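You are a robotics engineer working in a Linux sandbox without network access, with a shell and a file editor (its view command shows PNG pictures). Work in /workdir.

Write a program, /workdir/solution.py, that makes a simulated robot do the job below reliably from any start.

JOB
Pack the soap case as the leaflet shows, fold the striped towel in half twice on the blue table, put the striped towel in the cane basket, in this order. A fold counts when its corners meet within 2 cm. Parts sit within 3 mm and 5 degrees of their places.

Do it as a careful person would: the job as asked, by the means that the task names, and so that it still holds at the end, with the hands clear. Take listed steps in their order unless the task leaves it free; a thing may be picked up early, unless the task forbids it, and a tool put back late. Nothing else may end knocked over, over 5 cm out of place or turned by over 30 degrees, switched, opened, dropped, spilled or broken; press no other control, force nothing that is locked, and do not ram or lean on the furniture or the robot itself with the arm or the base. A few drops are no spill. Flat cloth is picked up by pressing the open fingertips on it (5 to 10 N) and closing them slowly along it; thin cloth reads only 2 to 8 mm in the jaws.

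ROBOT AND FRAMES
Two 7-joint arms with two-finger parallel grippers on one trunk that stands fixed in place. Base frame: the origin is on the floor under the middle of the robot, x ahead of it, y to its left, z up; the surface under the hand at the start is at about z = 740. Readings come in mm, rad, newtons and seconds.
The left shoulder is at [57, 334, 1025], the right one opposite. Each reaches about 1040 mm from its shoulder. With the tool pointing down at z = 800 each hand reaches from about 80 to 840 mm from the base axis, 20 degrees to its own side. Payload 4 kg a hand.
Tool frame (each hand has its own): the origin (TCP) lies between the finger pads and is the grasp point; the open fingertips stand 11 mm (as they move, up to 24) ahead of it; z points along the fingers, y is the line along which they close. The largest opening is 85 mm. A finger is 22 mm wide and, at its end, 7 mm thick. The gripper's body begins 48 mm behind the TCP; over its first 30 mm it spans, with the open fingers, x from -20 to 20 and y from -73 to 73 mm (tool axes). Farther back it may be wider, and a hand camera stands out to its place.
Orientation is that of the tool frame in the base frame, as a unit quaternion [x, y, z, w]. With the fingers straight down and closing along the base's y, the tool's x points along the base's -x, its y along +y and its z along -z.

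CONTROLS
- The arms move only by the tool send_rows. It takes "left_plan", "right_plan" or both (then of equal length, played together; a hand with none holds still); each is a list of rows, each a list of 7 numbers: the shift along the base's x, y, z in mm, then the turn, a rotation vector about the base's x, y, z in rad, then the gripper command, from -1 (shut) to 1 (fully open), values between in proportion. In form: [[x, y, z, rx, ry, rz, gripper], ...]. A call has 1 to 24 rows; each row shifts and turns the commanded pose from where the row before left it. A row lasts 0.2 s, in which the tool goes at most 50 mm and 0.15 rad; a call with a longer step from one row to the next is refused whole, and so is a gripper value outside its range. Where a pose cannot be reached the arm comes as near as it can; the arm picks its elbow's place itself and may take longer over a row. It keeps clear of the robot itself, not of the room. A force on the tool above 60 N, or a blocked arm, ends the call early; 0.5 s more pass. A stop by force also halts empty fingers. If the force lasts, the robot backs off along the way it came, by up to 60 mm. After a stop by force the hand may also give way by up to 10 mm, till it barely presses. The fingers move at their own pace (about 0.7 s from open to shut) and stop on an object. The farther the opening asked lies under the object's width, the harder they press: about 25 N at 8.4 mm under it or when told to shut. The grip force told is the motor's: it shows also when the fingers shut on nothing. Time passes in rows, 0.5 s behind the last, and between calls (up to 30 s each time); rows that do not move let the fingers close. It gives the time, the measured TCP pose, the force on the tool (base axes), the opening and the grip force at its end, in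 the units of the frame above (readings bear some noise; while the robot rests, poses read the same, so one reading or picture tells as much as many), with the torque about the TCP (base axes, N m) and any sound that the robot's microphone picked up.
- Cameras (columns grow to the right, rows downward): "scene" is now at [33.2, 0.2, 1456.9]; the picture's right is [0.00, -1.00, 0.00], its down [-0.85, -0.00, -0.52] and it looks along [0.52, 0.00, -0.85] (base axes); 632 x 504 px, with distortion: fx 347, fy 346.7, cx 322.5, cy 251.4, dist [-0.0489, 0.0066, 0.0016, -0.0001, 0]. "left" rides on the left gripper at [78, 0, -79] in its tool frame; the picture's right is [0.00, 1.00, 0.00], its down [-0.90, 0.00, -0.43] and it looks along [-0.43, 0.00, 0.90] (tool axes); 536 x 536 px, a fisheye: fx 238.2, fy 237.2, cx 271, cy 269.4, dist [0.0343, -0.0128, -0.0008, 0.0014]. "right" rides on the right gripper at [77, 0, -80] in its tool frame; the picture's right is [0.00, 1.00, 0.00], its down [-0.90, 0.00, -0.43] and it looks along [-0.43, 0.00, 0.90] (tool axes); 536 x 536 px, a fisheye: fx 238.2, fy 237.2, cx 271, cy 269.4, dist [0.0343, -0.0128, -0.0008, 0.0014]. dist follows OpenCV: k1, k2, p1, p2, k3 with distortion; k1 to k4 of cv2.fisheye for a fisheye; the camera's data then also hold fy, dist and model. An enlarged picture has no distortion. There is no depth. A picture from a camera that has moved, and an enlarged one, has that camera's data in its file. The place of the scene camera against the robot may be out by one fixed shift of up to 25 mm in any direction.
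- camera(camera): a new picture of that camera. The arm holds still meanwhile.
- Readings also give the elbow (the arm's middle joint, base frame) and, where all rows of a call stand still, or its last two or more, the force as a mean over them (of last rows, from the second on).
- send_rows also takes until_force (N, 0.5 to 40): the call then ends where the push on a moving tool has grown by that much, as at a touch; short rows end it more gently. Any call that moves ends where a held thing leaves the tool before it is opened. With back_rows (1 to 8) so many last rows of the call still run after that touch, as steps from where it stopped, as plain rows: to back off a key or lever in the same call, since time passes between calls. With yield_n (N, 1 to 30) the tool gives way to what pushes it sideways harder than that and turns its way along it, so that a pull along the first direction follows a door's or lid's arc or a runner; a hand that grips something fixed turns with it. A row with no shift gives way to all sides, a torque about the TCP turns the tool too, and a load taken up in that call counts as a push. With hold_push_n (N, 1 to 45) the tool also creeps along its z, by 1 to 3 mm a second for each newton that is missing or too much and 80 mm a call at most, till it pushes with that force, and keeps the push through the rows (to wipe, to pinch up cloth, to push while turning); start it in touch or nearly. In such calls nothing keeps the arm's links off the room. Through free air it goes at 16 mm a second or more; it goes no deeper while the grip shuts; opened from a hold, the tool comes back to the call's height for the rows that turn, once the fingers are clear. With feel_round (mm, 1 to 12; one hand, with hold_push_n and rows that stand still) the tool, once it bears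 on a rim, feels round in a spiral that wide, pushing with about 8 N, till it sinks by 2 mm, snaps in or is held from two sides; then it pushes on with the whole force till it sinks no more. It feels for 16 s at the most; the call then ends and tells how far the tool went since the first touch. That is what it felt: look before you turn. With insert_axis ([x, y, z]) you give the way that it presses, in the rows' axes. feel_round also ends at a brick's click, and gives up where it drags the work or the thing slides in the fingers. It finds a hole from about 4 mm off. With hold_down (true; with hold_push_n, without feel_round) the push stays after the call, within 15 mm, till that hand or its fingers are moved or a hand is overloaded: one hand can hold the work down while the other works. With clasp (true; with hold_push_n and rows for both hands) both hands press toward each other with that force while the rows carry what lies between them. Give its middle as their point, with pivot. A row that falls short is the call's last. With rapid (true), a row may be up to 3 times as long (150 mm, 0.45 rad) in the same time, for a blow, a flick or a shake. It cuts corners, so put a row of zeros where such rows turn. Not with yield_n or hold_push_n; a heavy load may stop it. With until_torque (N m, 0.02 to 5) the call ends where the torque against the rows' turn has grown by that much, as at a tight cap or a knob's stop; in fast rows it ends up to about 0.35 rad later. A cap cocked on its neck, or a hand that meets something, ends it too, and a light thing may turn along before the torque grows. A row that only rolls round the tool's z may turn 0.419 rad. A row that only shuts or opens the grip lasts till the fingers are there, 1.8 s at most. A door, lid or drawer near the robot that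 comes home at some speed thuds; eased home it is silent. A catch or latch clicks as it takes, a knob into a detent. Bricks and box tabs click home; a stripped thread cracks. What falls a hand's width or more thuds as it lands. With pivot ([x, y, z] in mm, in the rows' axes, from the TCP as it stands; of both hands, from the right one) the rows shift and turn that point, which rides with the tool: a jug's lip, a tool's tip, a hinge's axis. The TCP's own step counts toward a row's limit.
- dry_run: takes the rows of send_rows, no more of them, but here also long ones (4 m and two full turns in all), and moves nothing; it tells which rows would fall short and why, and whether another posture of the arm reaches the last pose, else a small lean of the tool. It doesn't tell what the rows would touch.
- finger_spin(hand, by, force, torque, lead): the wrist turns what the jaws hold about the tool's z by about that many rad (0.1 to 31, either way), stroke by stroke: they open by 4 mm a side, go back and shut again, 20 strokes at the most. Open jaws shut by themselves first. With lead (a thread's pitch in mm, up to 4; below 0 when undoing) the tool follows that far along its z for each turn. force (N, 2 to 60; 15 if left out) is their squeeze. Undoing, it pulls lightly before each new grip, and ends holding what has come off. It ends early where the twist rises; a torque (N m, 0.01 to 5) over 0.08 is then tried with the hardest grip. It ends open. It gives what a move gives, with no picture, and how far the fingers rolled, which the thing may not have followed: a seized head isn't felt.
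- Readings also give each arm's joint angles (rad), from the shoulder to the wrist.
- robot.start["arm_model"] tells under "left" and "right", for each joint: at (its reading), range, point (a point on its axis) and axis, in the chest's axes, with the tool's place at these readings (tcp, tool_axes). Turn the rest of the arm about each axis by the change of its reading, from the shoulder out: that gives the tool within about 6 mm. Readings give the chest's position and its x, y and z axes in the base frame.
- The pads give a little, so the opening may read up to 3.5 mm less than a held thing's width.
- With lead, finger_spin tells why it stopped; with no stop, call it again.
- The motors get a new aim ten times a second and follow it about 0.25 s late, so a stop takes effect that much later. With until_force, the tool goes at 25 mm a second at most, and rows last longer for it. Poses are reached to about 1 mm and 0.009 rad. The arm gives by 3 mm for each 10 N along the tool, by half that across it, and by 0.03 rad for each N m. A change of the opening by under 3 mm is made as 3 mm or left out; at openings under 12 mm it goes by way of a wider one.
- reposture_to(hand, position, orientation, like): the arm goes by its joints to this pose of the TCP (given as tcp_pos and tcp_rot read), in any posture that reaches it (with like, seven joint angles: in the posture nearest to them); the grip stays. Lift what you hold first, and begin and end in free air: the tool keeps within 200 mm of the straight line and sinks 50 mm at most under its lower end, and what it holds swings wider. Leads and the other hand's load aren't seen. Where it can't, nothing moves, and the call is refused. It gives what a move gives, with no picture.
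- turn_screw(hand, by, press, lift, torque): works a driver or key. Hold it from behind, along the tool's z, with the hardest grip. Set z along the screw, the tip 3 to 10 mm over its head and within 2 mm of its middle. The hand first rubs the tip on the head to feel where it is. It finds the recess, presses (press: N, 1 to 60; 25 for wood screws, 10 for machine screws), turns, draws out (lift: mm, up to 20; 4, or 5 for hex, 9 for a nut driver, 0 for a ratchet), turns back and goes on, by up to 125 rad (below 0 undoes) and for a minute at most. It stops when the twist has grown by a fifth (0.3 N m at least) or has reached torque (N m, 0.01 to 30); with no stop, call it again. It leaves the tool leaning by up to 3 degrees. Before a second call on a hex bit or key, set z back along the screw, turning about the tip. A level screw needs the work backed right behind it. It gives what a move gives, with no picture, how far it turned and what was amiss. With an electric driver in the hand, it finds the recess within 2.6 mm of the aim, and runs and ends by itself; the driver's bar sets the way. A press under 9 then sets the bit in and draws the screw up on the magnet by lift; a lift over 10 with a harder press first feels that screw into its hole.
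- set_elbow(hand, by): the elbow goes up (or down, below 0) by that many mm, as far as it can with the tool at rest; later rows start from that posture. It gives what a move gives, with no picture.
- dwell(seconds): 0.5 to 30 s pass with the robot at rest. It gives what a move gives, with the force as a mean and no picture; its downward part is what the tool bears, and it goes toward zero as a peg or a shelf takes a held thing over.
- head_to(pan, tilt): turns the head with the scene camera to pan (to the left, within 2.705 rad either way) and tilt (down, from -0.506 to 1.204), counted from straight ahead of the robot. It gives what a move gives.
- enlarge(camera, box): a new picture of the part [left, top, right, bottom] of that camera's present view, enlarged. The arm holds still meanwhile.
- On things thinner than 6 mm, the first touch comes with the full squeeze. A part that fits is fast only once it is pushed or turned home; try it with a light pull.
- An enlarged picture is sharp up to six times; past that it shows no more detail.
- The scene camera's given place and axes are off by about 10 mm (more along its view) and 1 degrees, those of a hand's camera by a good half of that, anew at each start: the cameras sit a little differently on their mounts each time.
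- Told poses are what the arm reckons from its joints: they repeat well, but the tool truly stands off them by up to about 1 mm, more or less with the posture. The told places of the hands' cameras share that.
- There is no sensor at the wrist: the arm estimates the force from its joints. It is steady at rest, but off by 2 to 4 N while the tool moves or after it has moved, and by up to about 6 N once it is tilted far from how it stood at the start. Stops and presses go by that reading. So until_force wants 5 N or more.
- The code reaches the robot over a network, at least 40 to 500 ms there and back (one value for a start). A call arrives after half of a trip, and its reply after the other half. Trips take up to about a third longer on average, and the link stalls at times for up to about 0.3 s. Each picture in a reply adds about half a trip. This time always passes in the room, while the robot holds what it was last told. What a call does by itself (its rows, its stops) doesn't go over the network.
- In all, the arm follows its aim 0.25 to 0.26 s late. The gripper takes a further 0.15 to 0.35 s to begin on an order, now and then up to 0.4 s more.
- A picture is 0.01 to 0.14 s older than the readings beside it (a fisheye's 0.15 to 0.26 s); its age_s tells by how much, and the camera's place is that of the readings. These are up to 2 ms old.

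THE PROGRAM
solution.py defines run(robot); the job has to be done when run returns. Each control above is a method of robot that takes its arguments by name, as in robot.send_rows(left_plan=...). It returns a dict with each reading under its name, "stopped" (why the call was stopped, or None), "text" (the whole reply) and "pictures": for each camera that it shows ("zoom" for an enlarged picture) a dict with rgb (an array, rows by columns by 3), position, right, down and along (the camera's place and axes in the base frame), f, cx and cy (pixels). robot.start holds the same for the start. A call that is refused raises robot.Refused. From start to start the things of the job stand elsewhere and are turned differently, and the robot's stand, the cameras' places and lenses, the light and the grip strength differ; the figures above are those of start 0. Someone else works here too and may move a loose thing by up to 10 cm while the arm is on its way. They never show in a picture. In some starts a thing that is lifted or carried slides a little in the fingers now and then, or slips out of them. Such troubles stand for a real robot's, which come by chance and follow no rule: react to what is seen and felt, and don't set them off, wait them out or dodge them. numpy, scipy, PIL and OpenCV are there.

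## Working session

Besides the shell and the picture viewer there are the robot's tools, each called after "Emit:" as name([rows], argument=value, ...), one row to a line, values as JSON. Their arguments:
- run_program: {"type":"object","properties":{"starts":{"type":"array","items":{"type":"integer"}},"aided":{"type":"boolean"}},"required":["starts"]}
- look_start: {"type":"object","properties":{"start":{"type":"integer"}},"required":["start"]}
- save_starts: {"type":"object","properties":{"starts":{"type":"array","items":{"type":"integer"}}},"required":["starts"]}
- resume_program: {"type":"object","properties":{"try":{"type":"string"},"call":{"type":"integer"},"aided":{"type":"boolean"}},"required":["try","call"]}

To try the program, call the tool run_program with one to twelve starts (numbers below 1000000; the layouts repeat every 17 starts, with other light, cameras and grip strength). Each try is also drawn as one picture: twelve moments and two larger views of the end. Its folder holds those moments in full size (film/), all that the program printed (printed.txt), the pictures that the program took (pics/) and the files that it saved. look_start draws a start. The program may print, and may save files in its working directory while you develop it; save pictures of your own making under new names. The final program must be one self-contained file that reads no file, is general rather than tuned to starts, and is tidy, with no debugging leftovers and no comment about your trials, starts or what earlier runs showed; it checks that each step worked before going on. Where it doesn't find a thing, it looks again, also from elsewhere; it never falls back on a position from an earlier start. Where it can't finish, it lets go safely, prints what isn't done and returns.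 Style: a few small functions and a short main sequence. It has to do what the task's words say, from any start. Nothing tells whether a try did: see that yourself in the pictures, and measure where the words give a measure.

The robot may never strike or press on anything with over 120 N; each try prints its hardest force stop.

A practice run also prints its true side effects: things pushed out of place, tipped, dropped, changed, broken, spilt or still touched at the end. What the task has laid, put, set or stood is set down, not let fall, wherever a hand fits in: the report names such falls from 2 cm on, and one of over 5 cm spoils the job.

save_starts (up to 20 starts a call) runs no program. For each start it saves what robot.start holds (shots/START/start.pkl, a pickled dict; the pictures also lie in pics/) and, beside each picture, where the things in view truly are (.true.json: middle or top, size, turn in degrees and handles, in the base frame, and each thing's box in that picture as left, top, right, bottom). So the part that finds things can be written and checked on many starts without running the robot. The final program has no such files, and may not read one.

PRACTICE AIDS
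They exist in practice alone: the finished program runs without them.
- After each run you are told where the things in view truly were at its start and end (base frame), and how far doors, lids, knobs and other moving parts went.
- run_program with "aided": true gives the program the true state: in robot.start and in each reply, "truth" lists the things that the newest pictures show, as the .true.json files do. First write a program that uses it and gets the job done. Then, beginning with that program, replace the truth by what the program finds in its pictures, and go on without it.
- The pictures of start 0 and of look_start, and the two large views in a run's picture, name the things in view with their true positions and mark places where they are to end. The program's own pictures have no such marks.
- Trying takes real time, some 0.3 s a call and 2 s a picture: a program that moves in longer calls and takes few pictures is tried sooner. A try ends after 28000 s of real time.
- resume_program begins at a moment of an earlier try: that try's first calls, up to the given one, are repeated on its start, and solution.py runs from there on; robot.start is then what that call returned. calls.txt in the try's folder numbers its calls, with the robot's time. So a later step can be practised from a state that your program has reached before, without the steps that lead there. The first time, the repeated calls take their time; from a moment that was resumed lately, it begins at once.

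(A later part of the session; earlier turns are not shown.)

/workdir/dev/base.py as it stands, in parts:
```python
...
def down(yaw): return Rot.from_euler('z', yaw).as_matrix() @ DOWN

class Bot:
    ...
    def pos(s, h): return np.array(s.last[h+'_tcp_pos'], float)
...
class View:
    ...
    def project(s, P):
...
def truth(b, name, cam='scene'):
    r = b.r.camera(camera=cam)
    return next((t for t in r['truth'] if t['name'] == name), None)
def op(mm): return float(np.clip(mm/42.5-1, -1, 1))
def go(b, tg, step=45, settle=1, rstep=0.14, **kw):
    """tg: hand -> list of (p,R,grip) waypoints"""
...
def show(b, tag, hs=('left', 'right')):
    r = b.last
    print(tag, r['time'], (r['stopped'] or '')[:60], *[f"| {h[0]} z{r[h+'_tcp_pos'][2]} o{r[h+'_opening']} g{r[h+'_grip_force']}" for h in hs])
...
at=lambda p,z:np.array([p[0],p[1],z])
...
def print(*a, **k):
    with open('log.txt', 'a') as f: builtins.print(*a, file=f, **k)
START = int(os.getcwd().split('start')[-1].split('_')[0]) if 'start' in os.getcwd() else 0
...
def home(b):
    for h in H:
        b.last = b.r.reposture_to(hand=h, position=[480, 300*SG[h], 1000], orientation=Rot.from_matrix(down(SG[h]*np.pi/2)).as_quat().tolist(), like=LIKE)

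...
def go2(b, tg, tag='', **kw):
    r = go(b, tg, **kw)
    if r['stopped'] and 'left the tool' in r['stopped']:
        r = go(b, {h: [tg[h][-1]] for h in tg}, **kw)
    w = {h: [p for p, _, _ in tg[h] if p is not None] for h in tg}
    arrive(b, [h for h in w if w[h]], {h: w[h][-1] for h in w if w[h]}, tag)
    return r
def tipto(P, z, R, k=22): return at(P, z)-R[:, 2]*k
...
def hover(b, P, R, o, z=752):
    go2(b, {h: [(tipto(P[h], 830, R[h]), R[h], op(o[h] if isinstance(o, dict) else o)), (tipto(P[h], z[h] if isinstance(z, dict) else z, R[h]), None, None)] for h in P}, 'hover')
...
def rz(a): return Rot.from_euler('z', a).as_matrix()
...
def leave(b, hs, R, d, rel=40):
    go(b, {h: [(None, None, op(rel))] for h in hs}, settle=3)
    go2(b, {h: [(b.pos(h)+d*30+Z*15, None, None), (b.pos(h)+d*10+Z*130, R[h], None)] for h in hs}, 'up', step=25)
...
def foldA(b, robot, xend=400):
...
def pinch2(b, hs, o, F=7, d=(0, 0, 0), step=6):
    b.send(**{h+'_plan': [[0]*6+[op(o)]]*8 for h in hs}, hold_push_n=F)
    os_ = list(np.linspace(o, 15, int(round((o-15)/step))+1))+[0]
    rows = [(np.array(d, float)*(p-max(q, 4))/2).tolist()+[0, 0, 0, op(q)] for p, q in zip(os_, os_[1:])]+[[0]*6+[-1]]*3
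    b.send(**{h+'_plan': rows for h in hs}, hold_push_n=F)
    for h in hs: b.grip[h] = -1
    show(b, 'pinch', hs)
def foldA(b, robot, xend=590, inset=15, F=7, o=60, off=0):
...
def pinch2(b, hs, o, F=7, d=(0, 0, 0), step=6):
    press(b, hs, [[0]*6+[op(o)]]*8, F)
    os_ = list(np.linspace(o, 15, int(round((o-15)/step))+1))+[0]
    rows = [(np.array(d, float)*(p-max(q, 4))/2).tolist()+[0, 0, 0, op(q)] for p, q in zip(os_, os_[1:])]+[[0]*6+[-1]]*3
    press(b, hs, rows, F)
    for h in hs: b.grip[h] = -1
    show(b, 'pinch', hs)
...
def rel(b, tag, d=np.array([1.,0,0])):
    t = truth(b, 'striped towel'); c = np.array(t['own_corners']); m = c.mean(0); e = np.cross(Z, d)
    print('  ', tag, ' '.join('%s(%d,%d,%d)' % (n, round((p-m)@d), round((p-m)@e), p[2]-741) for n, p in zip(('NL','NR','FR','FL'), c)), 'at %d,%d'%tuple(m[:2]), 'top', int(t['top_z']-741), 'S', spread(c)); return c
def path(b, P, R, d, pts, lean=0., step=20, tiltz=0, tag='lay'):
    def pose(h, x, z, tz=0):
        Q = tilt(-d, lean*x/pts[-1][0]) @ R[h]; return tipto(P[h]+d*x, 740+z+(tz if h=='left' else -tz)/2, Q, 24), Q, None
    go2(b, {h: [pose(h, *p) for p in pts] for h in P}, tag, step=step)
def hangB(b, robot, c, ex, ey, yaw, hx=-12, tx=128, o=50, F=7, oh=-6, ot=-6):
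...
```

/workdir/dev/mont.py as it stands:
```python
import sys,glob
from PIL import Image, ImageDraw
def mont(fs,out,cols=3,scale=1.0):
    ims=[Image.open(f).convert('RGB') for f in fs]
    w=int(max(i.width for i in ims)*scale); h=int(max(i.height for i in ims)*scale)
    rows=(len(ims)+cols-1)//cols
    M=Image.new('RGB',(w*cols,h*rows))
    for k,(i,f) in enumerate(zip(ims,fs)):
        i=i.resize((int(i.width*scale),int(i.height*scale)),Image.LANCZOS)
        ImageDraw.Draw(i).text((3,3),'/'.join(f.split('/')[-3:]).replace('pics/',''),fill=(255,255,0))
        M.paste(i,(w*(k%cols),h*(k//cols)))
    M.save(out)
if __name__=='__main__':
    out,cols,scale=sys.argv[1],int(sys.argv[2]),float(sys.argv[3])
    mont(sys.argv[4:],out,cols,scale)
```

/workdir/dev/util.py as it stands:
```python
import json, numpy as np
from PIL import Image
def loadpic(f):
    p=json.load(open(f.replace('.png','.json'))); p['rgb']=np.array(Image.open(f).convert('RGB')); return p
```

```bash
cd /workdir && for f in runs/025*/log.txt; do sed -n '1p;4,$p' $f; done; python3 dev/mont.py my/a.png 9 0.41 $(for d in runs/025*; do ls $d/pics/*_left.png | sed -n '2,10p'; done)
```

```text
V 0 -15 -6 -6
   FOLD1 472,140,1 468,-261,1 472,-271,0 477,126,0 top 16 open 0.54 spread 411
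pinch 54.5  | l z765.5 o0.0 g15.8 | r z765.8 o2.0 g20.6
   pinched 498,132,1 514,-264,1 520,-272,0 500,117,0 top 25 open 0.5 spread 405
STOP stopped in row 2 (left hand): the held thing left the tool; the commanded pose is now the 
hang 63.3  | l z969.4 o0.0 g16.1 | r z969.3 o2.0 g20.5
   hang2 NL(14,8,0) NR(-52,9,10) FR(4,-26,0) FL(34,9,0) at 449,-112 top 225 S 87
   long NL(5,19,2) NR(-11,7,14) FR(-24,-44,4) FL(31,18,2) at 482,-135 top 40 S 83
   long.2 NL(0,4,0) NR(-8,12,26) FR(-20,-34,7) FL(26,16,0) at 462,-129 top 40 S 68
   edge NL(2,24,0) NR(20,19,21) FR(-16,-32,9) FL(-6,-10,14) at 458,-125 top 35 S 64
   edge.2 NL(1,26,1) NR(24,18,24) FR(-16,-36,9) FL(-8,-8,11) at 443,-129 top 33 S 69
   edgehigh NL(1,18,0) NR(17,26,22) FR(-17,-36,1) FL(-2,-10,26) at 461,-128 top 49 S 74
   edgelow NL(-2,15,0) NR(28,18,17) FR(-11,-40,14) FL(-15,6,7) at 440,-117 top 33 S 70
   FOLD2 NL(-1,15,0) NR(28,18,17) FR(-11,-41,14) FL(-15,7,9) at 439,-117 top 39 S 71
V 1 -15 -3 -3
   FOLD1 472,140,1 469,-262,1 473,-272,0 476,125,0 top 16 open 0.55 spread 412
pinch 52.5  | l z765.3 o1.4 g36.0 | r z764.8 o2.0 g36.0
   pinched 477,124,1 494,-253,1 499,-262,0 479,108,0 top 29 open 0.49 spread 387
hang 60.2  | l z968.9 o1.4 g35.7 | r z968.2 o2.0 g35.7
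   hang2 NL(10,6,19) NR(-10,-6,24) FR(-9,-3,17) FL(8,3,22) at 416,14 top 225 S 24
   long.2 NL(9,5,0) NR(-6,-2,2) FR(-7,2,0) FL(4,-4,0) at 458,7 top 33 S 17
   edge NL(3,9,0) NR(-3,-4,5) FR(-5,-1,3) FL(4,-4,2) at 471,8 top 34 S 15
   edge.2 NL(2,6,0) NR(-2,-1,5) FR(-5,0,3) FL(5,-5,2) at 456,8 top 33 S 12
   edgehigh NL(1,8,0) NR(-1,-2,5) FR(-5,-2,3) FL(4,-3,2) at 478,1 top 51 S 12
   edgelow NL(2,12,0) NR(-3,-8,3) FR(-5,-4,1) FL(7,0,2) at 455,10 top 32 S 21
   long NL(7,15,0) NR(-5,-8,2) FR(-9,-7,0) FL(7,-1,2) at 471,8 top 32 S 27
   FOLD2 NL(7,15,0) NR(-6,-7,2) FR(-9,-7,0) FL(7,-1,2) at 470,9 top 29 S 27
V 2 -18 -6 -6
   FOLD1 473,141,1 468,-261,1 473,-271,0 477,126,0 top 16 open 0.54 spread 412
pinch 56.4  | l z764.8 o0.0 g19.6 | r z765.6 o1.6 g28.5
   pinched 510,136,1 510,-261,1 515,-269,0 511,121,0 top 27 open 0.5 spread 405
hang 63.9  | l z969.0 o0.0 g20.1 | r z969.0 o1.6 g27.9
   hang2 NL(18,22,0) NR(-54,-4,9) FR(5,-33,0) FL(30,15,0) at 444,-116 top 217 S 87
   edge NL(12,33,0) NR(-11,-4,16) FR(-43,-60,7) FL(42,32,0) at 490,-118 top 46 S 125
   edge.2 NL(56,43,0) NR(-50,10,10) FR(-72,-74,1) FL(66,22,0) at 506,-112 top 51 S 174
   edgehigh NL(40,46,0) NR(-36,14,12) FR(-60,-80,1) FL(54,18,0) at 507,-99 top 57 S 161
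   edgelow NL(64,32,0) NR(-55,36,10) FR(-88,-74,2) FL(79,8,0) at 522,-85 top 51 S 186
   long NL(20,44,0) NR(-42,10,0) FR(-28,-92,2) FL(50,36,0) at 490,-108 top 38 S 150
   long.2 NL(17,46,0) NR(-40,14,0) FR(-31,-98,7) FL(53,38,0) at 474,-99 top 39 S 159
   FOLD2 NL(18,46,0) NR(-41,14,0) FR(-30,-98,5) FL(54,38,0) at 473,-99 top 38 S 161
V 3 -15 -6 -6
   FOLD1 473,141,1 468,-261,1 476,-273,0 476,125,0 top 17 open 0.55 spread 414
pinch 49.3  | l z764.7 o0.0 g27.4 | r z765.5 o1.9 g33.9
   pinched 486,124,0 496,-253,1 502,-263,0 486,106,0 top 30 open 0.48 spread 387
hang 56.8  | l z968.5 o0.0 g27.4 | r z969.1 o1.6 g34.1
   hang2 NL(6,-11,0) NR(-52,64,13) FR(10,-52,0) FL(36,0,0) at 436,-94 top 225 S 132
   edge.2 NL(18,-14,2) NR(-12,84,0) FR(-52,-72,0) FL(47,3,0) at 476,-71 top 37 S 161
   edgehigh NL(-22,-17,11) NR(-4,83,0) FR(-38,-70,4) FL(64,5,0) at 480,-76 top 50 S 157
   edgelow NL(5,35,6) NR(28,89,0) FR(-15,-75,14) FL(-17,-50,14) at 438,-67 top 36 S 170
   long NL(-14,6,0) NR(8,90,5) FR(-32,-84,2) FL(38,-12,0) at 479,-79 top 38 S 178
   long.2 NL(-17,10,0) NR(5,84,4) FR(-32,-94,3) FL(45,0,0) at 466,-76 top 37 S 183
   edge NL(1,25,3) NR(30,101,10) FR(-13,-83,16) FL(-19,-43,13) at 460,-77 top 34 S 189
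   FOLD2 NL(1,26,2) NR(31,102,10) FR(-14,-84,15) FL(-17,-43,13) at 459,-76 top 35 S 191
```

View /workdir/my/a.png

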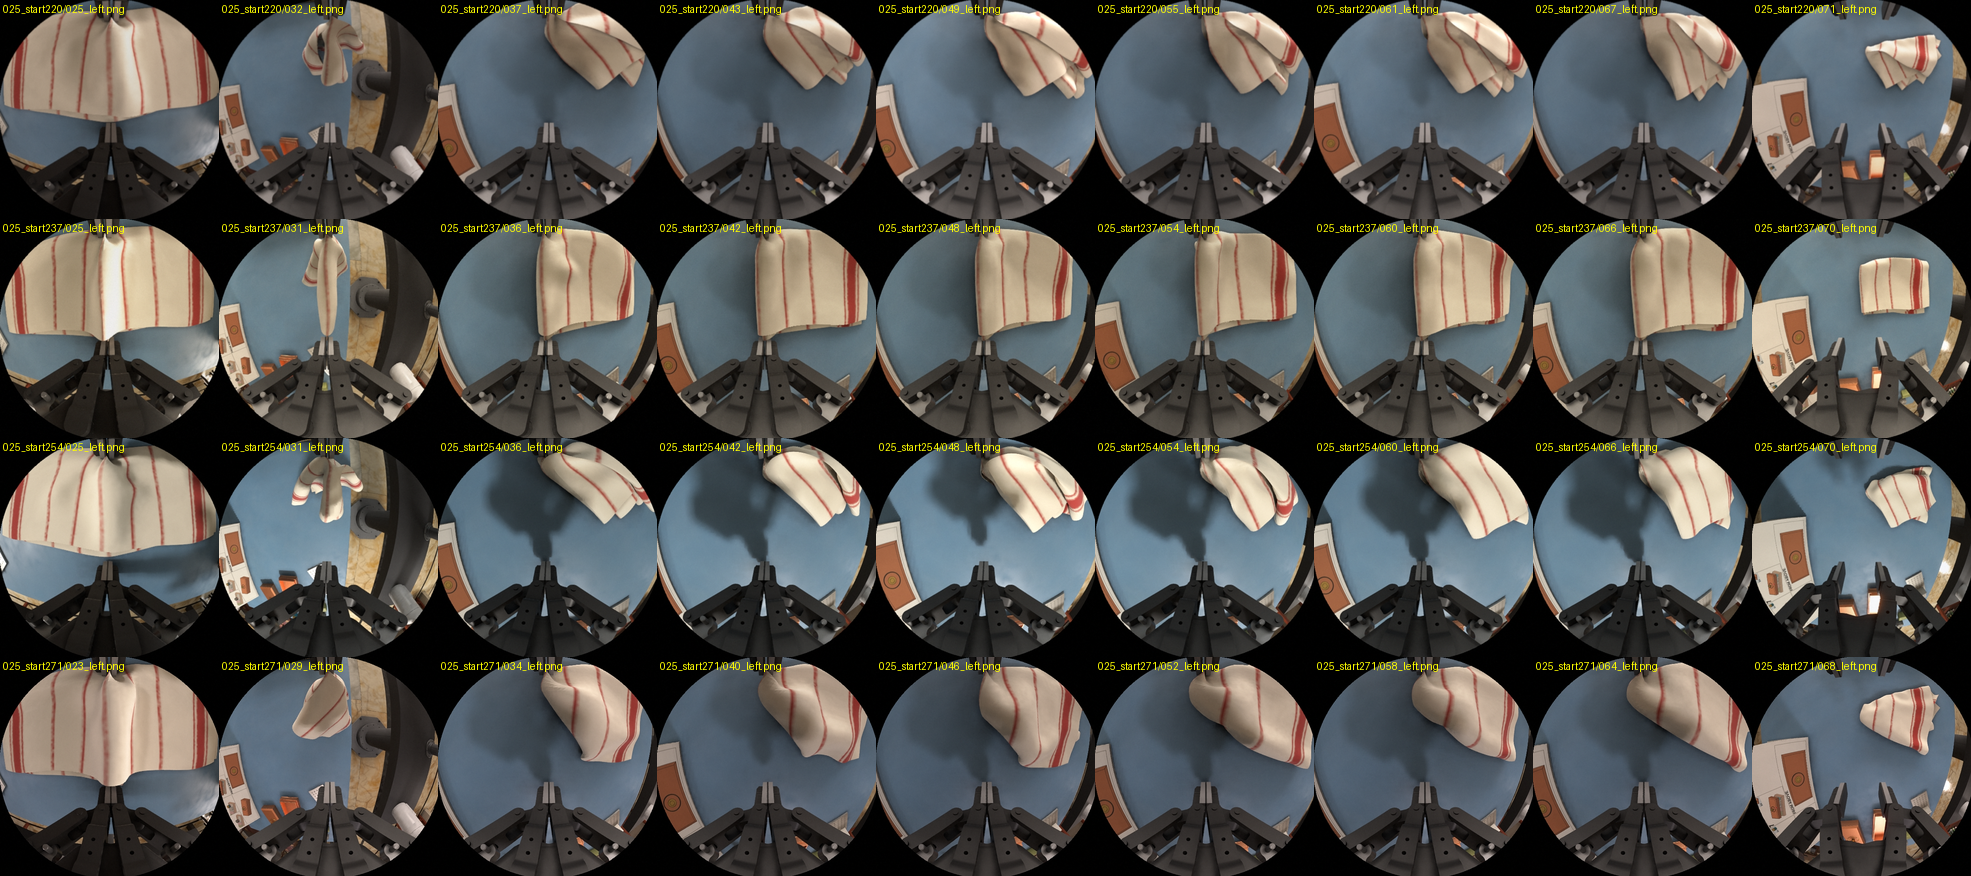

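```bash
cd /workdir
cat >> dev/base.py <<'EOF'
def transfer(b, robot, E, o=56, out=6, F=8, sl=1, lean=.2):
    X=np.array([1.,0,0]); h='right'; R={h:down(-np.pi/2)}
    hover(b,{h:at(E,0)-X*(o/2-out)},R,o); pinch2(b,[h],o,F,-X*sl); rel(b,'grasp'); robot.camera(camera=h)
    P={h:b.pos(h)}
    path(b,P,R,-X,[(0,20),(15,60),(60,130),(110,200),(120,240)]); show(b,'hang3',[h]); rel(b,'hang3'); robot.camera(camera='left')
    t=truth(b,'hamam basket') or next(t for t in robot.start['truth'] if t['name']=='hamam basket')
    C=at(t['top'],0); a=np.radians(t['yaw']+90); d=rz(a)@X; R={h:rz(a)@R[h]}
    go2(b,{h:[(tipto(C-d*175,1000,R[h],24),R[h],None)]},'over',step=25,settle=3)
    path(b,{h:C},R,d,[(-175,150),(50,80),(105,16)],lean); rel(b,'inbasket',d); robot.camera(camera=h)
    go(b,{h:[(None,None,op(36))]},settle=3); go(b,{h:[(b.pos(h)+d*10+Z*50,None,None),(b.pos(h)-d*60+Z*150,R[h],None)]},step=20)
    rel(b,'END',d); robot.camera(camera=h)
EOF
cat > dev/e3.py <<'EOF'
def main(robot):
    b=Bot(robot); home(b); V=START//17%12
    hx,oh,ot,gy,o,F,sl=[(-10,0,-6,0,56,8,1),(-7,0,-6,0,44,8,1),(-3,1,-6,15,56,8,1),(-10,2,-4,0,56,8,0),(-7,-2,-6,15,66,12,1),(2,1,-6,0,44,5,0)][V%6]
    print('V',V,hx,oh,ot,gy,o,F,sl)
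    c,ex,ey,yaw=foldA(b,robot,590)
    P,R=hangB(b,robot,c,ex,ey,yaw,hx=hx,oh=oh,ot=ot); X=np.array([1.,0,0])
    path(b,P,R,X,[(-95,205),(-95,120),(170,60),(220,11)],.2); rel(b,'laid')
    leave(b,H,R,X); c=rel(b,'FOLD2'); robot.camera(camera='left')
    go(b,{'left':[([500,200,950],down(1.5),None)],'right':[(b.pos('right')+[-50,50,0],down(-np.pi/2),None)]})
    transfer(b,robot,[c[:,0].mean()+200,-35+gy],o=o,F=F,sl=sl)
EOF
cat dev/base.py dev/e3.py > solution.py
```

```text
(no output)
```

Emit:
run_program(starts=[220,237,254,271,288,305], aided=true)

```text
start 220: the program ran to its end; ended at 89 s after 34 calls; force stops 0; side effects: none; picture: runs/026_start220/film.png
truly, at the start (base frame, mm): copper soap case middle [591.0, 302.0, 756.0], turned -89.0 degrees; soap strainer middle [437.0, 235.0, 761.0], turned 119.0 degrees; laurel soap middle [458.0, 397.0, 757.0], turned 101.0 degrees; rose soap middle [537.0, 437.0, 757.0], turned 123.0 degrees; pumice stone middle [455.0, 482.0, 757.0], turned 86.0 degrees; henna pot middle [618.0, 509.0, 757.0], turned -173.0 degrees; copper case lid middle [708.0, 364.0, 769.0], turned -80.0 degrees; striped towel middle [587.0, -70.0, 741.0], its own corners [[445.0, 140.0, 741.0], [443.0, -262.0, 741.0], [720.0, -273.0, 741.0], [722.0, 127.0, 741.0]], 100% lying open; blue table top [700.0, -20.0, 740.0], turned -90.0 degrees; hamam basket top [577.0, -427.0, 745.0], turned -91.0 degrees; leaflet middle [920.0, 177.0, 873.0], turned -94.0 degrees
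truly, at the end (base frame, mm): copper soap case middle [591.0, 302.0, 756.0], turned -89.0 degrees; soap strainer middle [437.0, 235.0, 761.0], turned 119.0 degrees; laurel soap middle [458.0, 397.0, 757.0], turned 101.0 degrees; pumice stone middle [455.0, 482.0, 757.0], turned 86.0 degrees; copper case lid middle [708.0, 364.0, 769.0], turned -80.0 degrees; striped towel middle [536.0, -91.0, 754.0], its own corners [[436.0, -97.0, 741.0], [428.0, -89.0, 741.0], [423.0, -168.0, 752.0], [492.0, -104.0, 741.0]], 24% lying open; blue table top [700.0, -20.0, 740.0], turned -90.0 degrees; hamam basket top [577.0, -427.0, 745.0], turned -91.0 degrees; leaflet middle [920.0, 177.0, 873.0], turned -94.0 degrees; cane basket middle [577.0, -427.0, 760.0], turned -91.0 degrees

start 237: the program ran to its end; ended at 91 s after 33 calls; force stops 0; side effects: none; picture: runs/026_start237/film.png
truly, at the start (base frame, mm): copper soap case middle [591.0, 302.0, 756.0], turned -89.0 degrees; soap strainer middle [437.0, 235.0, 761.0], turned 119.0 degrees; laurel soap middle [458.0, 397.0, 757.0], turned 101.0 degrees; rose soap middle [537.0, 437.0, 757.0], turned 123.0 degrees; pumice stone middle [455.0, 482.0, 757.0], turned 86.0 degrees; henna pot middle [618.0, 509.0, 757.0], turned -173.0 degrees; copper case lid middle [708.0, 364.0, 769.0], turned -80.0 degrees; striped towel middle [587.0, -70.0, 741.0], its own corners [[445.0, 140.0, 741.0], [443.0, -262.0, 741.0], [720.0, -273.0, 741.0], [722.0, 127.0, 741.0]], 100% lying open; blue table top [700.0, -20.0, 740.0], turned -90.0 degrees; hamam basket top [577.0, -427.0, 745.0], turned -91.0 degrees; cane basket middle [577.0, -427.0, 760.0], turned -91.0 degrees
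truly, at the end (base frame, mm): copper soap case middle [591.0, 302.0, 756.0], turned -89.0 degrees; soap strainer middle [437.0, 235.0, 761.0], turned 119.0 degrees; laurel soap middle [458.0, 397.0, 757.0], turned 101.0 degrees; pumice stone middle [455.0, 482.0, 757.0], turned 86.0 degrees; copper case lid middle [708.0, 364.0, 769.0], turned -80.0 degrees; striped towel middle [562.0, -30.0, 750.0], its own corners [[477.0, 37.0, 741.0], [461.0, 34.0, 742.0], [455.0, 28.0, 741.0], [475.0, -7.0, 741.0]], 26% lying open; blue table top [700.0, -20.0, 740.0], turned -90.0 degrees; hamam basket top [577.0, -427.0, 745.0], turned -91.0 degrees; leaflet middle [920.0, 177.0, 873.0], turned -94.0 degrees; cane basket middle [577.0, -427.0, 760.0], turned -91.0 degrees

start 254: the program ran to its end; ended at 110 s after 50 calls; force stops 0; side effects: none; picture: runs/026_start254/film.png
truly, at the start (base frame, mm): copper soap case middle [591.0, 302.0, 756.0], turned -89.0 degrees; soap strainer middle [437.0, 235.0, 761.0], turned 119.0 degrees; laurel soap middle [458.0, 396.0, 757.0], turned 101.0 degrees; rose soap middle [537.0, 437.0, 757.0], turned 122.0 degrees; pumice stone middle [455.0, 482.0, 757.0], turned 86.0 degrees; henna pot middle [618.0, 509.0, 757.0], turned -173.0 degrees; copper case lid middle [708.0, 363.0, 769.0], turned -80.0 degrees; striped towel middle [586.0, -70.0, 741.0], its own corners [[445.0, 139.0, 741.0], [443.0, -262.0, 741.0], [720.0, -274.0, 741.0], [722.0, 127.0, 741.0]], 100% lying open; blue table top [700.0, -20.0, 740.0], turned -90.0 degrees; hamam basket top [576.0, -428.0, 745.0], turned -91.0 degrees
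truly, at the end (base frame, mm): copper soap case middle [591.0, 302.0, 756.0], turned -89.0 degrees; soap strainer middle [437.0, 235.0, 761.0], turned 119.0 degrees; laurel soap middle [458.0, 396.0, 757.0], turned 101.0 degrees; rose soap middle [537.0, 437.0, 757.0], turned 122.0 degrees; pumice stone middle [455.0, 482.0, 757.0], turned 86.0 degrees; henna pot middle [618.0, 509.0, 757.0], turned -173.0 degrees; copper case lid middle [708.0, 363.0, 769.0], turned -80.0 degrees; striped towel middle [617.0, -445.0, 752.0], its own corners [[518.0, -374.0, 746.0], [533.0, -413.0, 750.0], [514.0, -433.0, 747.0], [512.0, -413.0, 746.0]], 26% lying open; blue table top [700.0, -20.0, 740.0], turned -90.0 degrees; hamam basket top [584.0, -428.0, 745.0], turned -91.0 degrees; cane basket middle [584.0, -428.0, 760.0], turned -91.0 degrees; leaflet middle [920.0, 176.0, 873.0], turned -94.0 degrees

start 271: the program ran to its end; ended at 76 s after 33 calls; force stops 0; side effects: none; picture: runs/026_start271/film.png
truly, at the start (base frame, mm): copper soap case middle [591.0, 302.0, 756.0], turned -89.0 degrees; soap strainer middle [437.0, 235.0, 761.0], turned 119.0 degrees; laurel soap middle [458.0, 396.0, 757.0], turned 101.0 degrees; rose soap middle [537.0, 437.0, 757.0], turned 122.0 degrees; pumice stone middle [455.0, 482.0, 757.0], turned 86.0 degrees; henna pot middle [618.0, 509.0, 757.0], turned -173.0 degrees; copper case lid middle [708.0, 363.0, 769.0], turned -80.0 degrees; striped towel middle [586.0, -70.0, 741.0], its own corners [[445.0, 139.0, 741.0], [443.0, -262.0, 741.0], [720.0, -274.0, 741.0], [722.0, 127.0, 741.0]], 100% lying open; blue table top [700.0, -20.0, 740.0], turned -90.0 degrees; hamam basket top [576.0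, -428.0, 745.0], turned -91.0 degrees
truly, at the end (base frame, mm): copper soap case middle [591.0, 302.0, 756.0], turned -89.0 degrees; soap strainer middle [437.0, 235.0, 761.0], turned 119.0 degrees; laurel soap middle [458.0, 396.0, 757.0], turned 101.0 degrees; copper case lid middle [708.0, 363.0, 769.0], turned -80.0 degrees; striped towel middle [534.0, 13.0, 750.0], its own corners [[464.0, 88.0, 741.0], [460.0, -6.0, 770.0], [488.0, 144.0, 741.0], [494.0, 103.0, 741.0]], 29% lying open; blue table top [700.0, -20.0, 740.0], turned -90.0 degrees; hamam basket top [576.0, -428.0, 745.0], turned -91.0 degrees; leaflet middle [920.0, 176.0, 873.0], turned -94.0 degrees; cane basket middle [576.0, -428.0, 760.0], turned -91.0 degrees

start 288: the program ran to its end; ended at 80 s after 33 calls; force stops 0; side effects: none; picture: runs/026_start288/film.png
truly, at the start (base frame, mm): copper soap case middle [591.0, 302.0, 756.0], turned -89.0 degrees; soap strainer middle [437.0, 235.0, 761.0], turned 119.0 degrees; laurel soap middle [458.0, 396.0, 757.0], turned 101.0 degrees; rose soap middle [537.0, 437.0, 757.0], turned 122.0 degrees; pumice stone middle [455.0, 482.0, 757.0], turned 86.0 degrees; henna pot middle [618.0, 509.0, 757.0], turned -173.0 degrees; copper case lid middle [708.0, 363.0, 769.0], turned -80.0 degrees; striped towel middle [586.0, -70.0, 741.0], its own corners [[445.0, 139.0, 741.0], [443.0, -262.0, 741.0], [720.0, -274.0, 741.0], [722.0, 127.0, 741.0]], 100% lying open; blue table top [700.0, -20.0, 740.0], turned -90.0 degrees; hamam basket top [576.0, -428.0, 745.0], turned -91.0 degrees
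truly, at the end (base frame, mm): copper soap case middle [591.0, 302.0, 756.0], turned -89.0 degrees; soap strainer middle [437.0, 235.0, 761.0], turned 119.0 degrees; laurel soap middle [458.0, 396.0, 757.0], turned 101.0 degrees; copper case lid middle [708.0, 363.0, 769.0], turned -80.0 degrees; striped towel middle [563.0, -27.0, 749.0], its own corners [[467.0, 13.0, 741.0], [477.0, 57.0, 741.0], [456.0, 35.0, 741.0], [468.0, 10.0, 742.0]], 28% lying open; blue table top [700.0, -20.0, 740.0], turned -90.0 degrees; hamam basket top [576.0, -428.0, 745.0], turned -91.0 degrees; leaflet middle [920.0, 176.0, 873.0], turned -94.0 degrees; cane basket middle [576.0, -428.0, 760.0], turned -91.0 degrees

start 305: the program ran to its end; ended at 87 s after 33 calls; force stops 0; side effects: none; picture: runs/026_start305/film.png
truly, at the start (base frame, mm): copper soap case middle [591.0, 302.0, 756.0], turned -89.0 degrees; soap strainer middle [437.0, 235.0, 761.0], turned 119.0 degrees; laurel soap middle [458.0, 396.0, 757.0], turned 101.0 degrees; rose soap middle [537.0, 437.0, 757.0], turned 122.0 degrees; pumice stone middle [455.0, 482.0, 757.0], turned 86.0 degrees; henna pot middle [618.0, 509.0, 757.0], turned -173.0 degrees; copper case lid middle [708.0, 363.0, 769.0], turned -80.0 degrees; striped towel middle [586.0, -70.0, 741.0], its own corners [[445.0, 139.0, 741.0], [443.0, -262.0, 741.0], [720.0, -274.0, 741.0], [722.0, 127.0, 741.0]], 100% lying open; blue table top [700.0, -20.0, 740.0], turned -90.0 degrees; hamam basket top [576.0, -428.0, 745.0], turned -91.0 degrees
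truly, at the end (base frame, mm): copper soap case middle [591.0, 302.0, 756.0], turned -89.0 degrees; soap strainer middle [437.0, 235.0, 761.0], turned 119.0 degrees; laurel soap middle [458.0, 396.0, 757.0], turned 101.0 degrees; pumice stone middle [455.0, 482.0, 757.0], turned 86.0 degrees; copper case lid middle [708.0, 363.0, 769.0], turned -80.0 degrees; striped towel middle [549.0, -61.0, 750.0], its own corners [[459.0, 37.0, 741.0], [467.0, 39.0, 742.0], [421.0, -137.0, 741.0], [568.0, -132.0, 741.0]], 34% lying open; blue table top [700.0, -20.0, 740.0], turned -90.0 degrees; hamam basket top [576.0, -428.0, 745.0], turned -91.0 degrees; leaflet middle [920.0, 176.0, 873.0], turned -94.0 degrees; cane basket middle [576.0, -428.0, 760.0], turned -91.0 degrees
```

```bash
cd /workdir && for f in runs/026*/log.txt; do sed -n '1p;5,$p' $f; done; python3 dev/mont.py my/a.png 7 0.45 $(for d in runs/026*; do ls $d/pics/*_{left,right}.png | sort | grep -v /000 | sed -n '1p;2p;3p;4p;5p;6p;7p'; done)
```

```text
V 0 -10 0 -6 0 56 8 1
pinch 58.5  | l z765.9 o5.1 g3.1 | r z766.0 o6.1 g3.4
   pinched 476,120,1 469,-241,1 473,-251,0 480,105,0 top 25 open 0.48 spread 371
STOP stopped in row 2 (left hand): the held thing left the tool; the commanded pose is now the 
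hang 67.6  | l z969.0 o0.0 g19.2 | r z968.3 o2.0 g23.4
   hang2 NL(7,23,0) NR(-49,11,6) FR(20,-39,0) FL(22,4,0) at 435,-103 top 222 S 85
   laid NL(-8,19,0) NR(-14,25,0) FR(-22,-53,11) FL(44,9,0) at 449,-114 top 39 S 92
   FOLD2 NL(-9,18,0) NR(-17,26,0) FR(-22,-54,11) FL(47,10,0) at 444,-114 top 42 S 95
   SHORT hover right 136 [623.1 -73.4 904.9] [0.923, 1.361, 1.883, 1.141, -1.557, 1.892, -3.061]
V 1 -7 0 -6 0 44 8 1
pinch 62.7  | l z765.7 o4.8 g4.8 | r z764.6 o2.0 g36.3
   pinched 473,120,2 481,-246,1 487,-255,0 481,110,0 top 26 open 0.47 spread 375
hang 70.8  | l z969.2 o2.4 g35.7 | r z968.8 o1.7 g36.4
   hang2 NL(15,14,30) NR(-13,2,31) FR(-14,-6,18) FL(12,-10,26) at 430,28 top 224 S 37
   laid NL(10,14,0) NR(-6,11,1) FR(-12,5,0) FL(8,-30,0) at 468,22 top 41 S 44
   FOLD2 NL(10,14,0) NR(-6,11,1) FR(-12,5,0) FL(8,-30,0) at 467,23 top 42 S 44
   SHORT hover right 138 [623.3 -72.3 904.4] [0.92, 1.353, 1.862, 1.129, -1.545, 1.888, -3.061]
V 2 -3 1 -6 15 56 8 1
pinch 54.1  | l z766.0 o4.0 g3.4 | r z765.9 o4.4 g2.8
   pinched 477,119,2 472,-246,1 478,-256,0 482,107,0 top 25 open 0.48 spread 375
hang 62.2  | l z969.5 o2.0 g27.3 | r z969.3 o2.0 g28.2
   hang2 NL(8,22,21) NR(-10,6,26) FR(0,-17,4) FL(4,-11,9) at 430,11 top 224 S 43
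   laid NL(14,21,0) NR(4,11,0) FR(-14,-10,1) FL(-4,-22,0) at 464,28 top 31 S 46
   FOLD2 NL(14,21,0) NR(5,11,0) FR(-14,-10,1) FL(-4,-22,0) at 464,29 top 32 S 47
pinch 86.1  | r z768.1 o7.6 g22.6
   grasp NL(12,21,0) NR(6,11,0) FR(-14,-10,0) FL(-4,-23,0) at 461,25 top 35 S 47
hang3 90.5  | r z997.3 o3.6 g11.2
   hang3 NL(15,33,49) NR(-11,-2,73) FR(-3,-24,49) FL(-2,-6,48) at 511,0 top 263 S 60
   inbasket NL(-1,34,5) NR(13,-5,8) FR(-5,-25,7) FL(-7,-5,5) at 512,-407 top 53 S 59
   END NL(-2,34,5) NR(14,-5,9) FR(-5,-25,6) FL(-7,-5,5) at 519,-408 top 44 S 59
V 3 -10 2 -4 0 56 8 0
pinch 48.3  | l z765.3 o3.8 g3.6 | r z765.0 o0.0 g27.1
   pinched 475,117,1 450,-239,1 454,-252,0 477,104,0 top 24 open 0.48 spread 370
hang 56.2  | l z969.7 o1.6 g33.3 | r z968.8 o0.0 g27.6
   hang2 NL(26,-20,25) NR(-18,17,51) FR(-20,21,39) FL(10,-17,46) at 395,93 top 216 S 63
   laid NL(-13,6,0) NR(-17,-88,29) FR(11,62,0) FL(18,20,0) at 476,82 top 37 S 154
   FOLD2 NL(-12,6,0) NR(-16,-88,29) FR(12,62,0) FL(18,21,0) at 476,82 top 37 S 155
   SHORT hover right 139 [623.1 -73.1 904.2] [0.92, 1.361, 1.883, 1.14, -1.562, 1.897, -3.056]
V 4 -7 -2 -6 15 66 12 1
pinch 52.4  | l z765.2 o3.2 g34.2 | r z766.2 o2.2 g33.4
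   pinched 476,115,2 464,-236,1 474,-252,0 484,105,0 top 24 open 0.46 spread 367
hang 59.9  | l z969.3 o2.9 g32.9 | r z969.1 o2.2 g33.8
   hang2 NL(7,-6,20) NR(-8,18,41) FR(-5,-6,18) FL(5,-5,23) at 425,27 top 225 S 35
   laid NL(0,-16,0) NR(10,28,0) FR(-12,6,0) FL(2,-18,1) at 468,27 top 34 S 48
   FOLD2 NL(0,-16,0) NR(10,28,0) FR(-11,6,0) FL(1,-19,1) at 467,28 top 36 S 48
   SHORT hover right 141 [624.4 -72.  903.9] [0.913, 1.339, 1.834, 1.11, -1.524, 1.878, -3.063]
V 5 2 1 -6 0 44 5 0
pinch 58.2  | l z766.6 o2.4 g9.8 | r z765.2 o1.9 g25.2
   pinched 467,117,2 479,-245,1 485,-256,0 475,106,0 top 25 open 0.48 spread 373
hang 66.2  | l z968.0 o2.4 g9.6 | r z968.4 o1.9 g24.6
   hang2 NL(-9,79,16) NR(-21,69,25) FR(-31,-82,0) FL(60,-66,0) at 432,-51 top 223 S 163
   laid NL(-20,85,0) NR(-12,86,1) FR(-56,-89,0) FL(88,-83,0) at 479,-49 top 36 S 200
   FOLD2 NL(-20,85,0) NR(-12,87,1) FR(-58,-89,0) FL(89,-84,0) at 478,-48 top 36 S 201
   SHORT hover right 140 [623.5 -67.3 904.2] [0.929, 1.332, 1.822, 1.122, -1.513, 1.859, -3.067]
```

View /workdir/my/a.png

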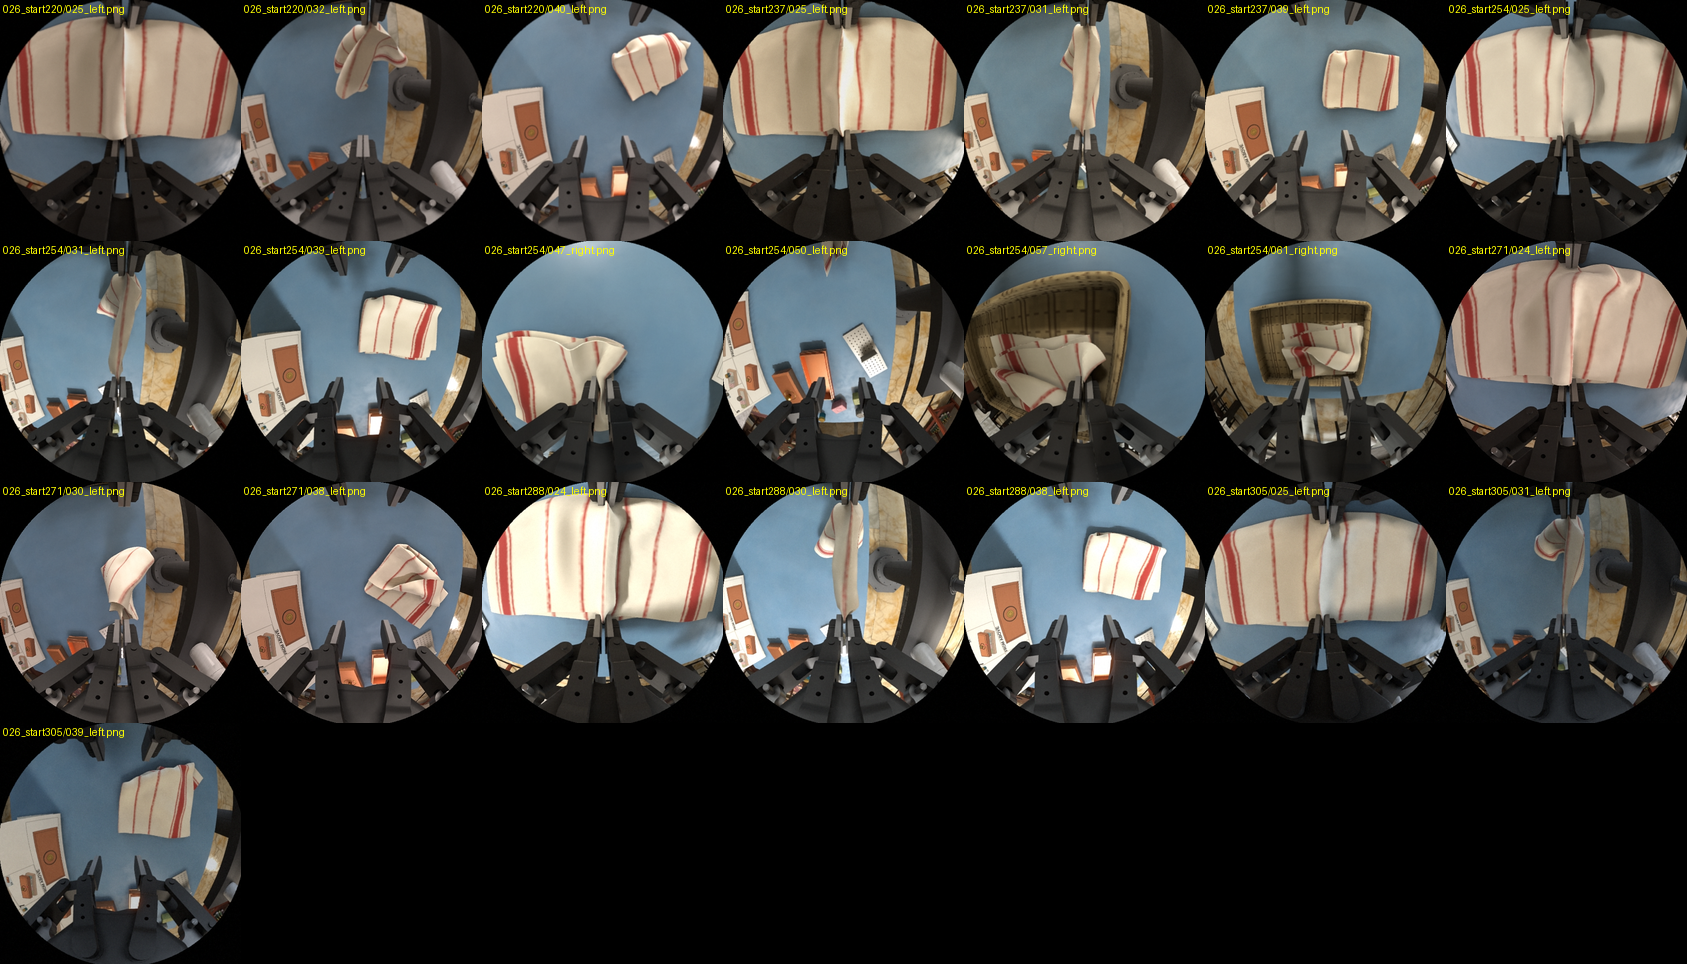

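```bash
cd /workdir
cat > dev/rect.py <<'EOF'
import sys; sys.path.insert(0,'/workdir/dev')
import numpy as np, cv2
from base import View
from util import loadpic
def rect(f,x0,x1,y0,y1,s=2,z=742,grid=20):
    v=View(loadpic(f)); X,Y=np.meshgrid(np.arange(x1,x0,-1/s),np.arange(y1,y0,-1/s),indexing='ij')
    uv=v.project(np.stack([X,Y,np.full_like(X,z)],-1)).astype(np.float32)
    im=cv2.remap(v.rgb,uv[...,0],uv[...,1],cv2.INTER_CUBIC)
    if grid:
        for x in range(int(np.ceil(x0/grid))*grid,int(x1),grid):
            r=int((x1-x)*s); im[r-1:r,::6]=0; cv2.putText(im,str(x),(0,r),0,.35,(0,255,0))
        for y in range(int(np.ceil(y0/grid))*grid,int(y1),grid):
            c=int((y1-y)*s); im[::6,c-1:c]=0
            if y%(2*grid)==0: cv2.putText(im,str(y),(c,10),0,.35,(0,255,0))
    return im
if __name__=='__main__':
    out,cols,box=sys.argv[1],int(sys.argv[2]),[float(x) for x in sys.argv[3].split(',')]
    ims=[rect(f,*box) for f in sys.argv[4:]]
    while len(ims)%cols: ims.append(ims[0]*0)
    cv2.imwrite(out,np.vstack([np.hstack(ims[i:i+cols]) for i in range(0,len(ims),cols)])[...,::-1])
EOF
cat > dev/e3.py <<'EOF'
def main(robot):
    b=Bot(robot); home(b)
    c,ex,ey,yaw=foldA(b,robot,590)
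    M=c.mean(0)
    go(b,{'left':[(at(M+ey*200,900),down(yaw+2.4),None),(at(M-ex*20,880),down(yaw+np.pi),1)]},settle=3); robot.camera(camera='left')
    go(b,{'left':[(at(M-ex*40,830),None,1)]},settle=3); robot.camera(camera='left')
    go(b,{'left':[(at(M+ex*80,830),None,1)]},settle=3); robot.camera(camera='left')
EOF
cat dev/base.py dev/e3.py > solution.py
```

```text
(no output)
```

Emit:
run_program(starts=[220,228], aided=true)

```text
start 220: the program ran to its end; ended at 56 s after 19 calls; force stops 0; side effects: none; picture: runs/027_start220/film.png
truly, at the start (base frame, mm): copper soap case middle [591.0, 302.0, 756.0], turned -89.0 degrees; soap strainer middle [437.0, 235.0, 761.0], turned 119.0 degrees; laurel soap middle [458.0, 397.0, 757.0], turned 101.0 degrees; rose soap middle [537.0, 437.0, 757.0], turned 123.0 degrees; pumice stone middle [455.0, 482.0, 757.0], turned 86.0 degrees; henna pot middle [618.0, 509.0, 757.0], turned -173.0 degrees; copper case lid middle [708.0, 364.0, 769.0], turned -80.0 degrees; striped towel middle [587.0, -70.0, 741.0], its own corners [[445.0, 140.0, 741.0], [443.0, -262.0, 741.0], [720.0, -273.0, 741.0], [722.0, 127.0, 741.0]], 100% lying open; blue table top [700.0, -20.0, 740.0], turned -90.0 degrees; hamam basket top [577.0, -427.0, 745.0], turned -91.0 degrees; leaflet middle [920.0, 177.0, 873.0], turned -94.0 degrees
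truly, at the end (base frame, mm): copper soap case middle [591.0, 302.0, 756.0], turned -89.0 degrees; soap strainer middle [437.0, 235.0, 761.0], turned 119.0 degrees; laurel soap middle [458.0, 397.0, 757.0], turned 101.0 degrees; striped towel middle [534.0, -69.0, 742.0], its own corners [[473.0, 142.0, 742.0], [466.0, -260.0, 742.0], [473.0, -273.0, 741.0], [476.0, 128.0, 741.0]], 54% lying open; blue table top [700.0, -20.0, 740.0], turned -90.0 degrees; hamam basket top [577.0, -427.0, 745.0], turned -91.0 degrees; cane basket middle [577.0, -427.0, 760.0], turned -91.0 degrees; leaflet middle [920.0, 177.0, 873.0], turned -94.0 degrees

start 228: the program ran to its end; ended at 56 s after 19 calls; force stops 0; side effects: none; picture: runs/027_start228/film.png
truly, at the start (base frame, mm): copper soap case middle [597.0, 360.0, 756.0], turned -86.0 degrees; soap strainer middle [479.0, 360.0, 761.0], turned -109.0 degrees; laurel soap middle [562.0, 544.0, 757.0], turned 179.0 degrees; rose soap middle [734.0, 557.0, 757.0], turned 60.0 degrees; pumice stone middle [445.0, 528.0, 757.0], turned 8.0 degrees; henna pot middle [625.0, 554.0, 757.0], turned -151.0 degrees; copper case lid middle [732.0, 356.0, 769.0], turned -109.0 degrees; striped towel middle [600.0, 1.0, 741.0], its own corners [[441.0, 198.0, 741.0], [473.0, -202.0, 741.0], [750.0, -190.0, 741.0], [718.0, 209.0, 741.0]], 100% lying open; blue table top [750.0, 30.0, 740.0], turned -90.0 degrees; hamam basket top [680.0, -337.0, 745.0], turned -94.0 degrees
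truly, at the end (base frame, mm): copper soap case middle [597.0, 360.0, 756.0], turned -86.0 degrees; soap strainer middle [479.0, 360.0, 761.0], turned -109.0 degrees; striped towel middle [535.0, -5.0, 742.0], its own corners [[455.0, 200.0, 742.0], [484.0, -201.0, 742.0], [491.0, -212.0, 741.0], [459.0, 186.0, 741.0]], 54% lying open; blue table top [750.0, 30.0, 740.0], turned -90.0 degrees; hamam basket top [680.0, -337.0, 745.0], turned -94.0 degrees; cane basket middle [680.0, -337.0, 760.0], turned -94.0 degrees
```

```bash
cd /workdir && cat runs/027*/log.txt; python3 dev/rect.py my/a.png 2 440,640,-380,160,1.8 $(for d in runs/027*; do ls $d/pics/*_left.png | sed -n '2p;3p'; done)
```

```text
pinch 29.0  | l z766.2 o2.4 g24.0 | r z765.7 o5.1 g3.3
hang 36.0  | l z901.1 o2.4 g23.6 | r z901.0 o2.4 g24.0
   FOLD1 473,142,1 466,-260,1 473,-273,0 476,128,0 top 16 open 0.54 spread 415
pinch 26.9  | l z765.5 o2.3 g37.9 | r z765.5 o2.3 g38.0
hang 34.0  | l z901.0 o2.3 g38.6 | r z901.2 o2.3 g37.7
   FOLD1 455,200,1 484,-201,1 491,-212,0 459,186,0 top 16 open 0.54 spread 414
```

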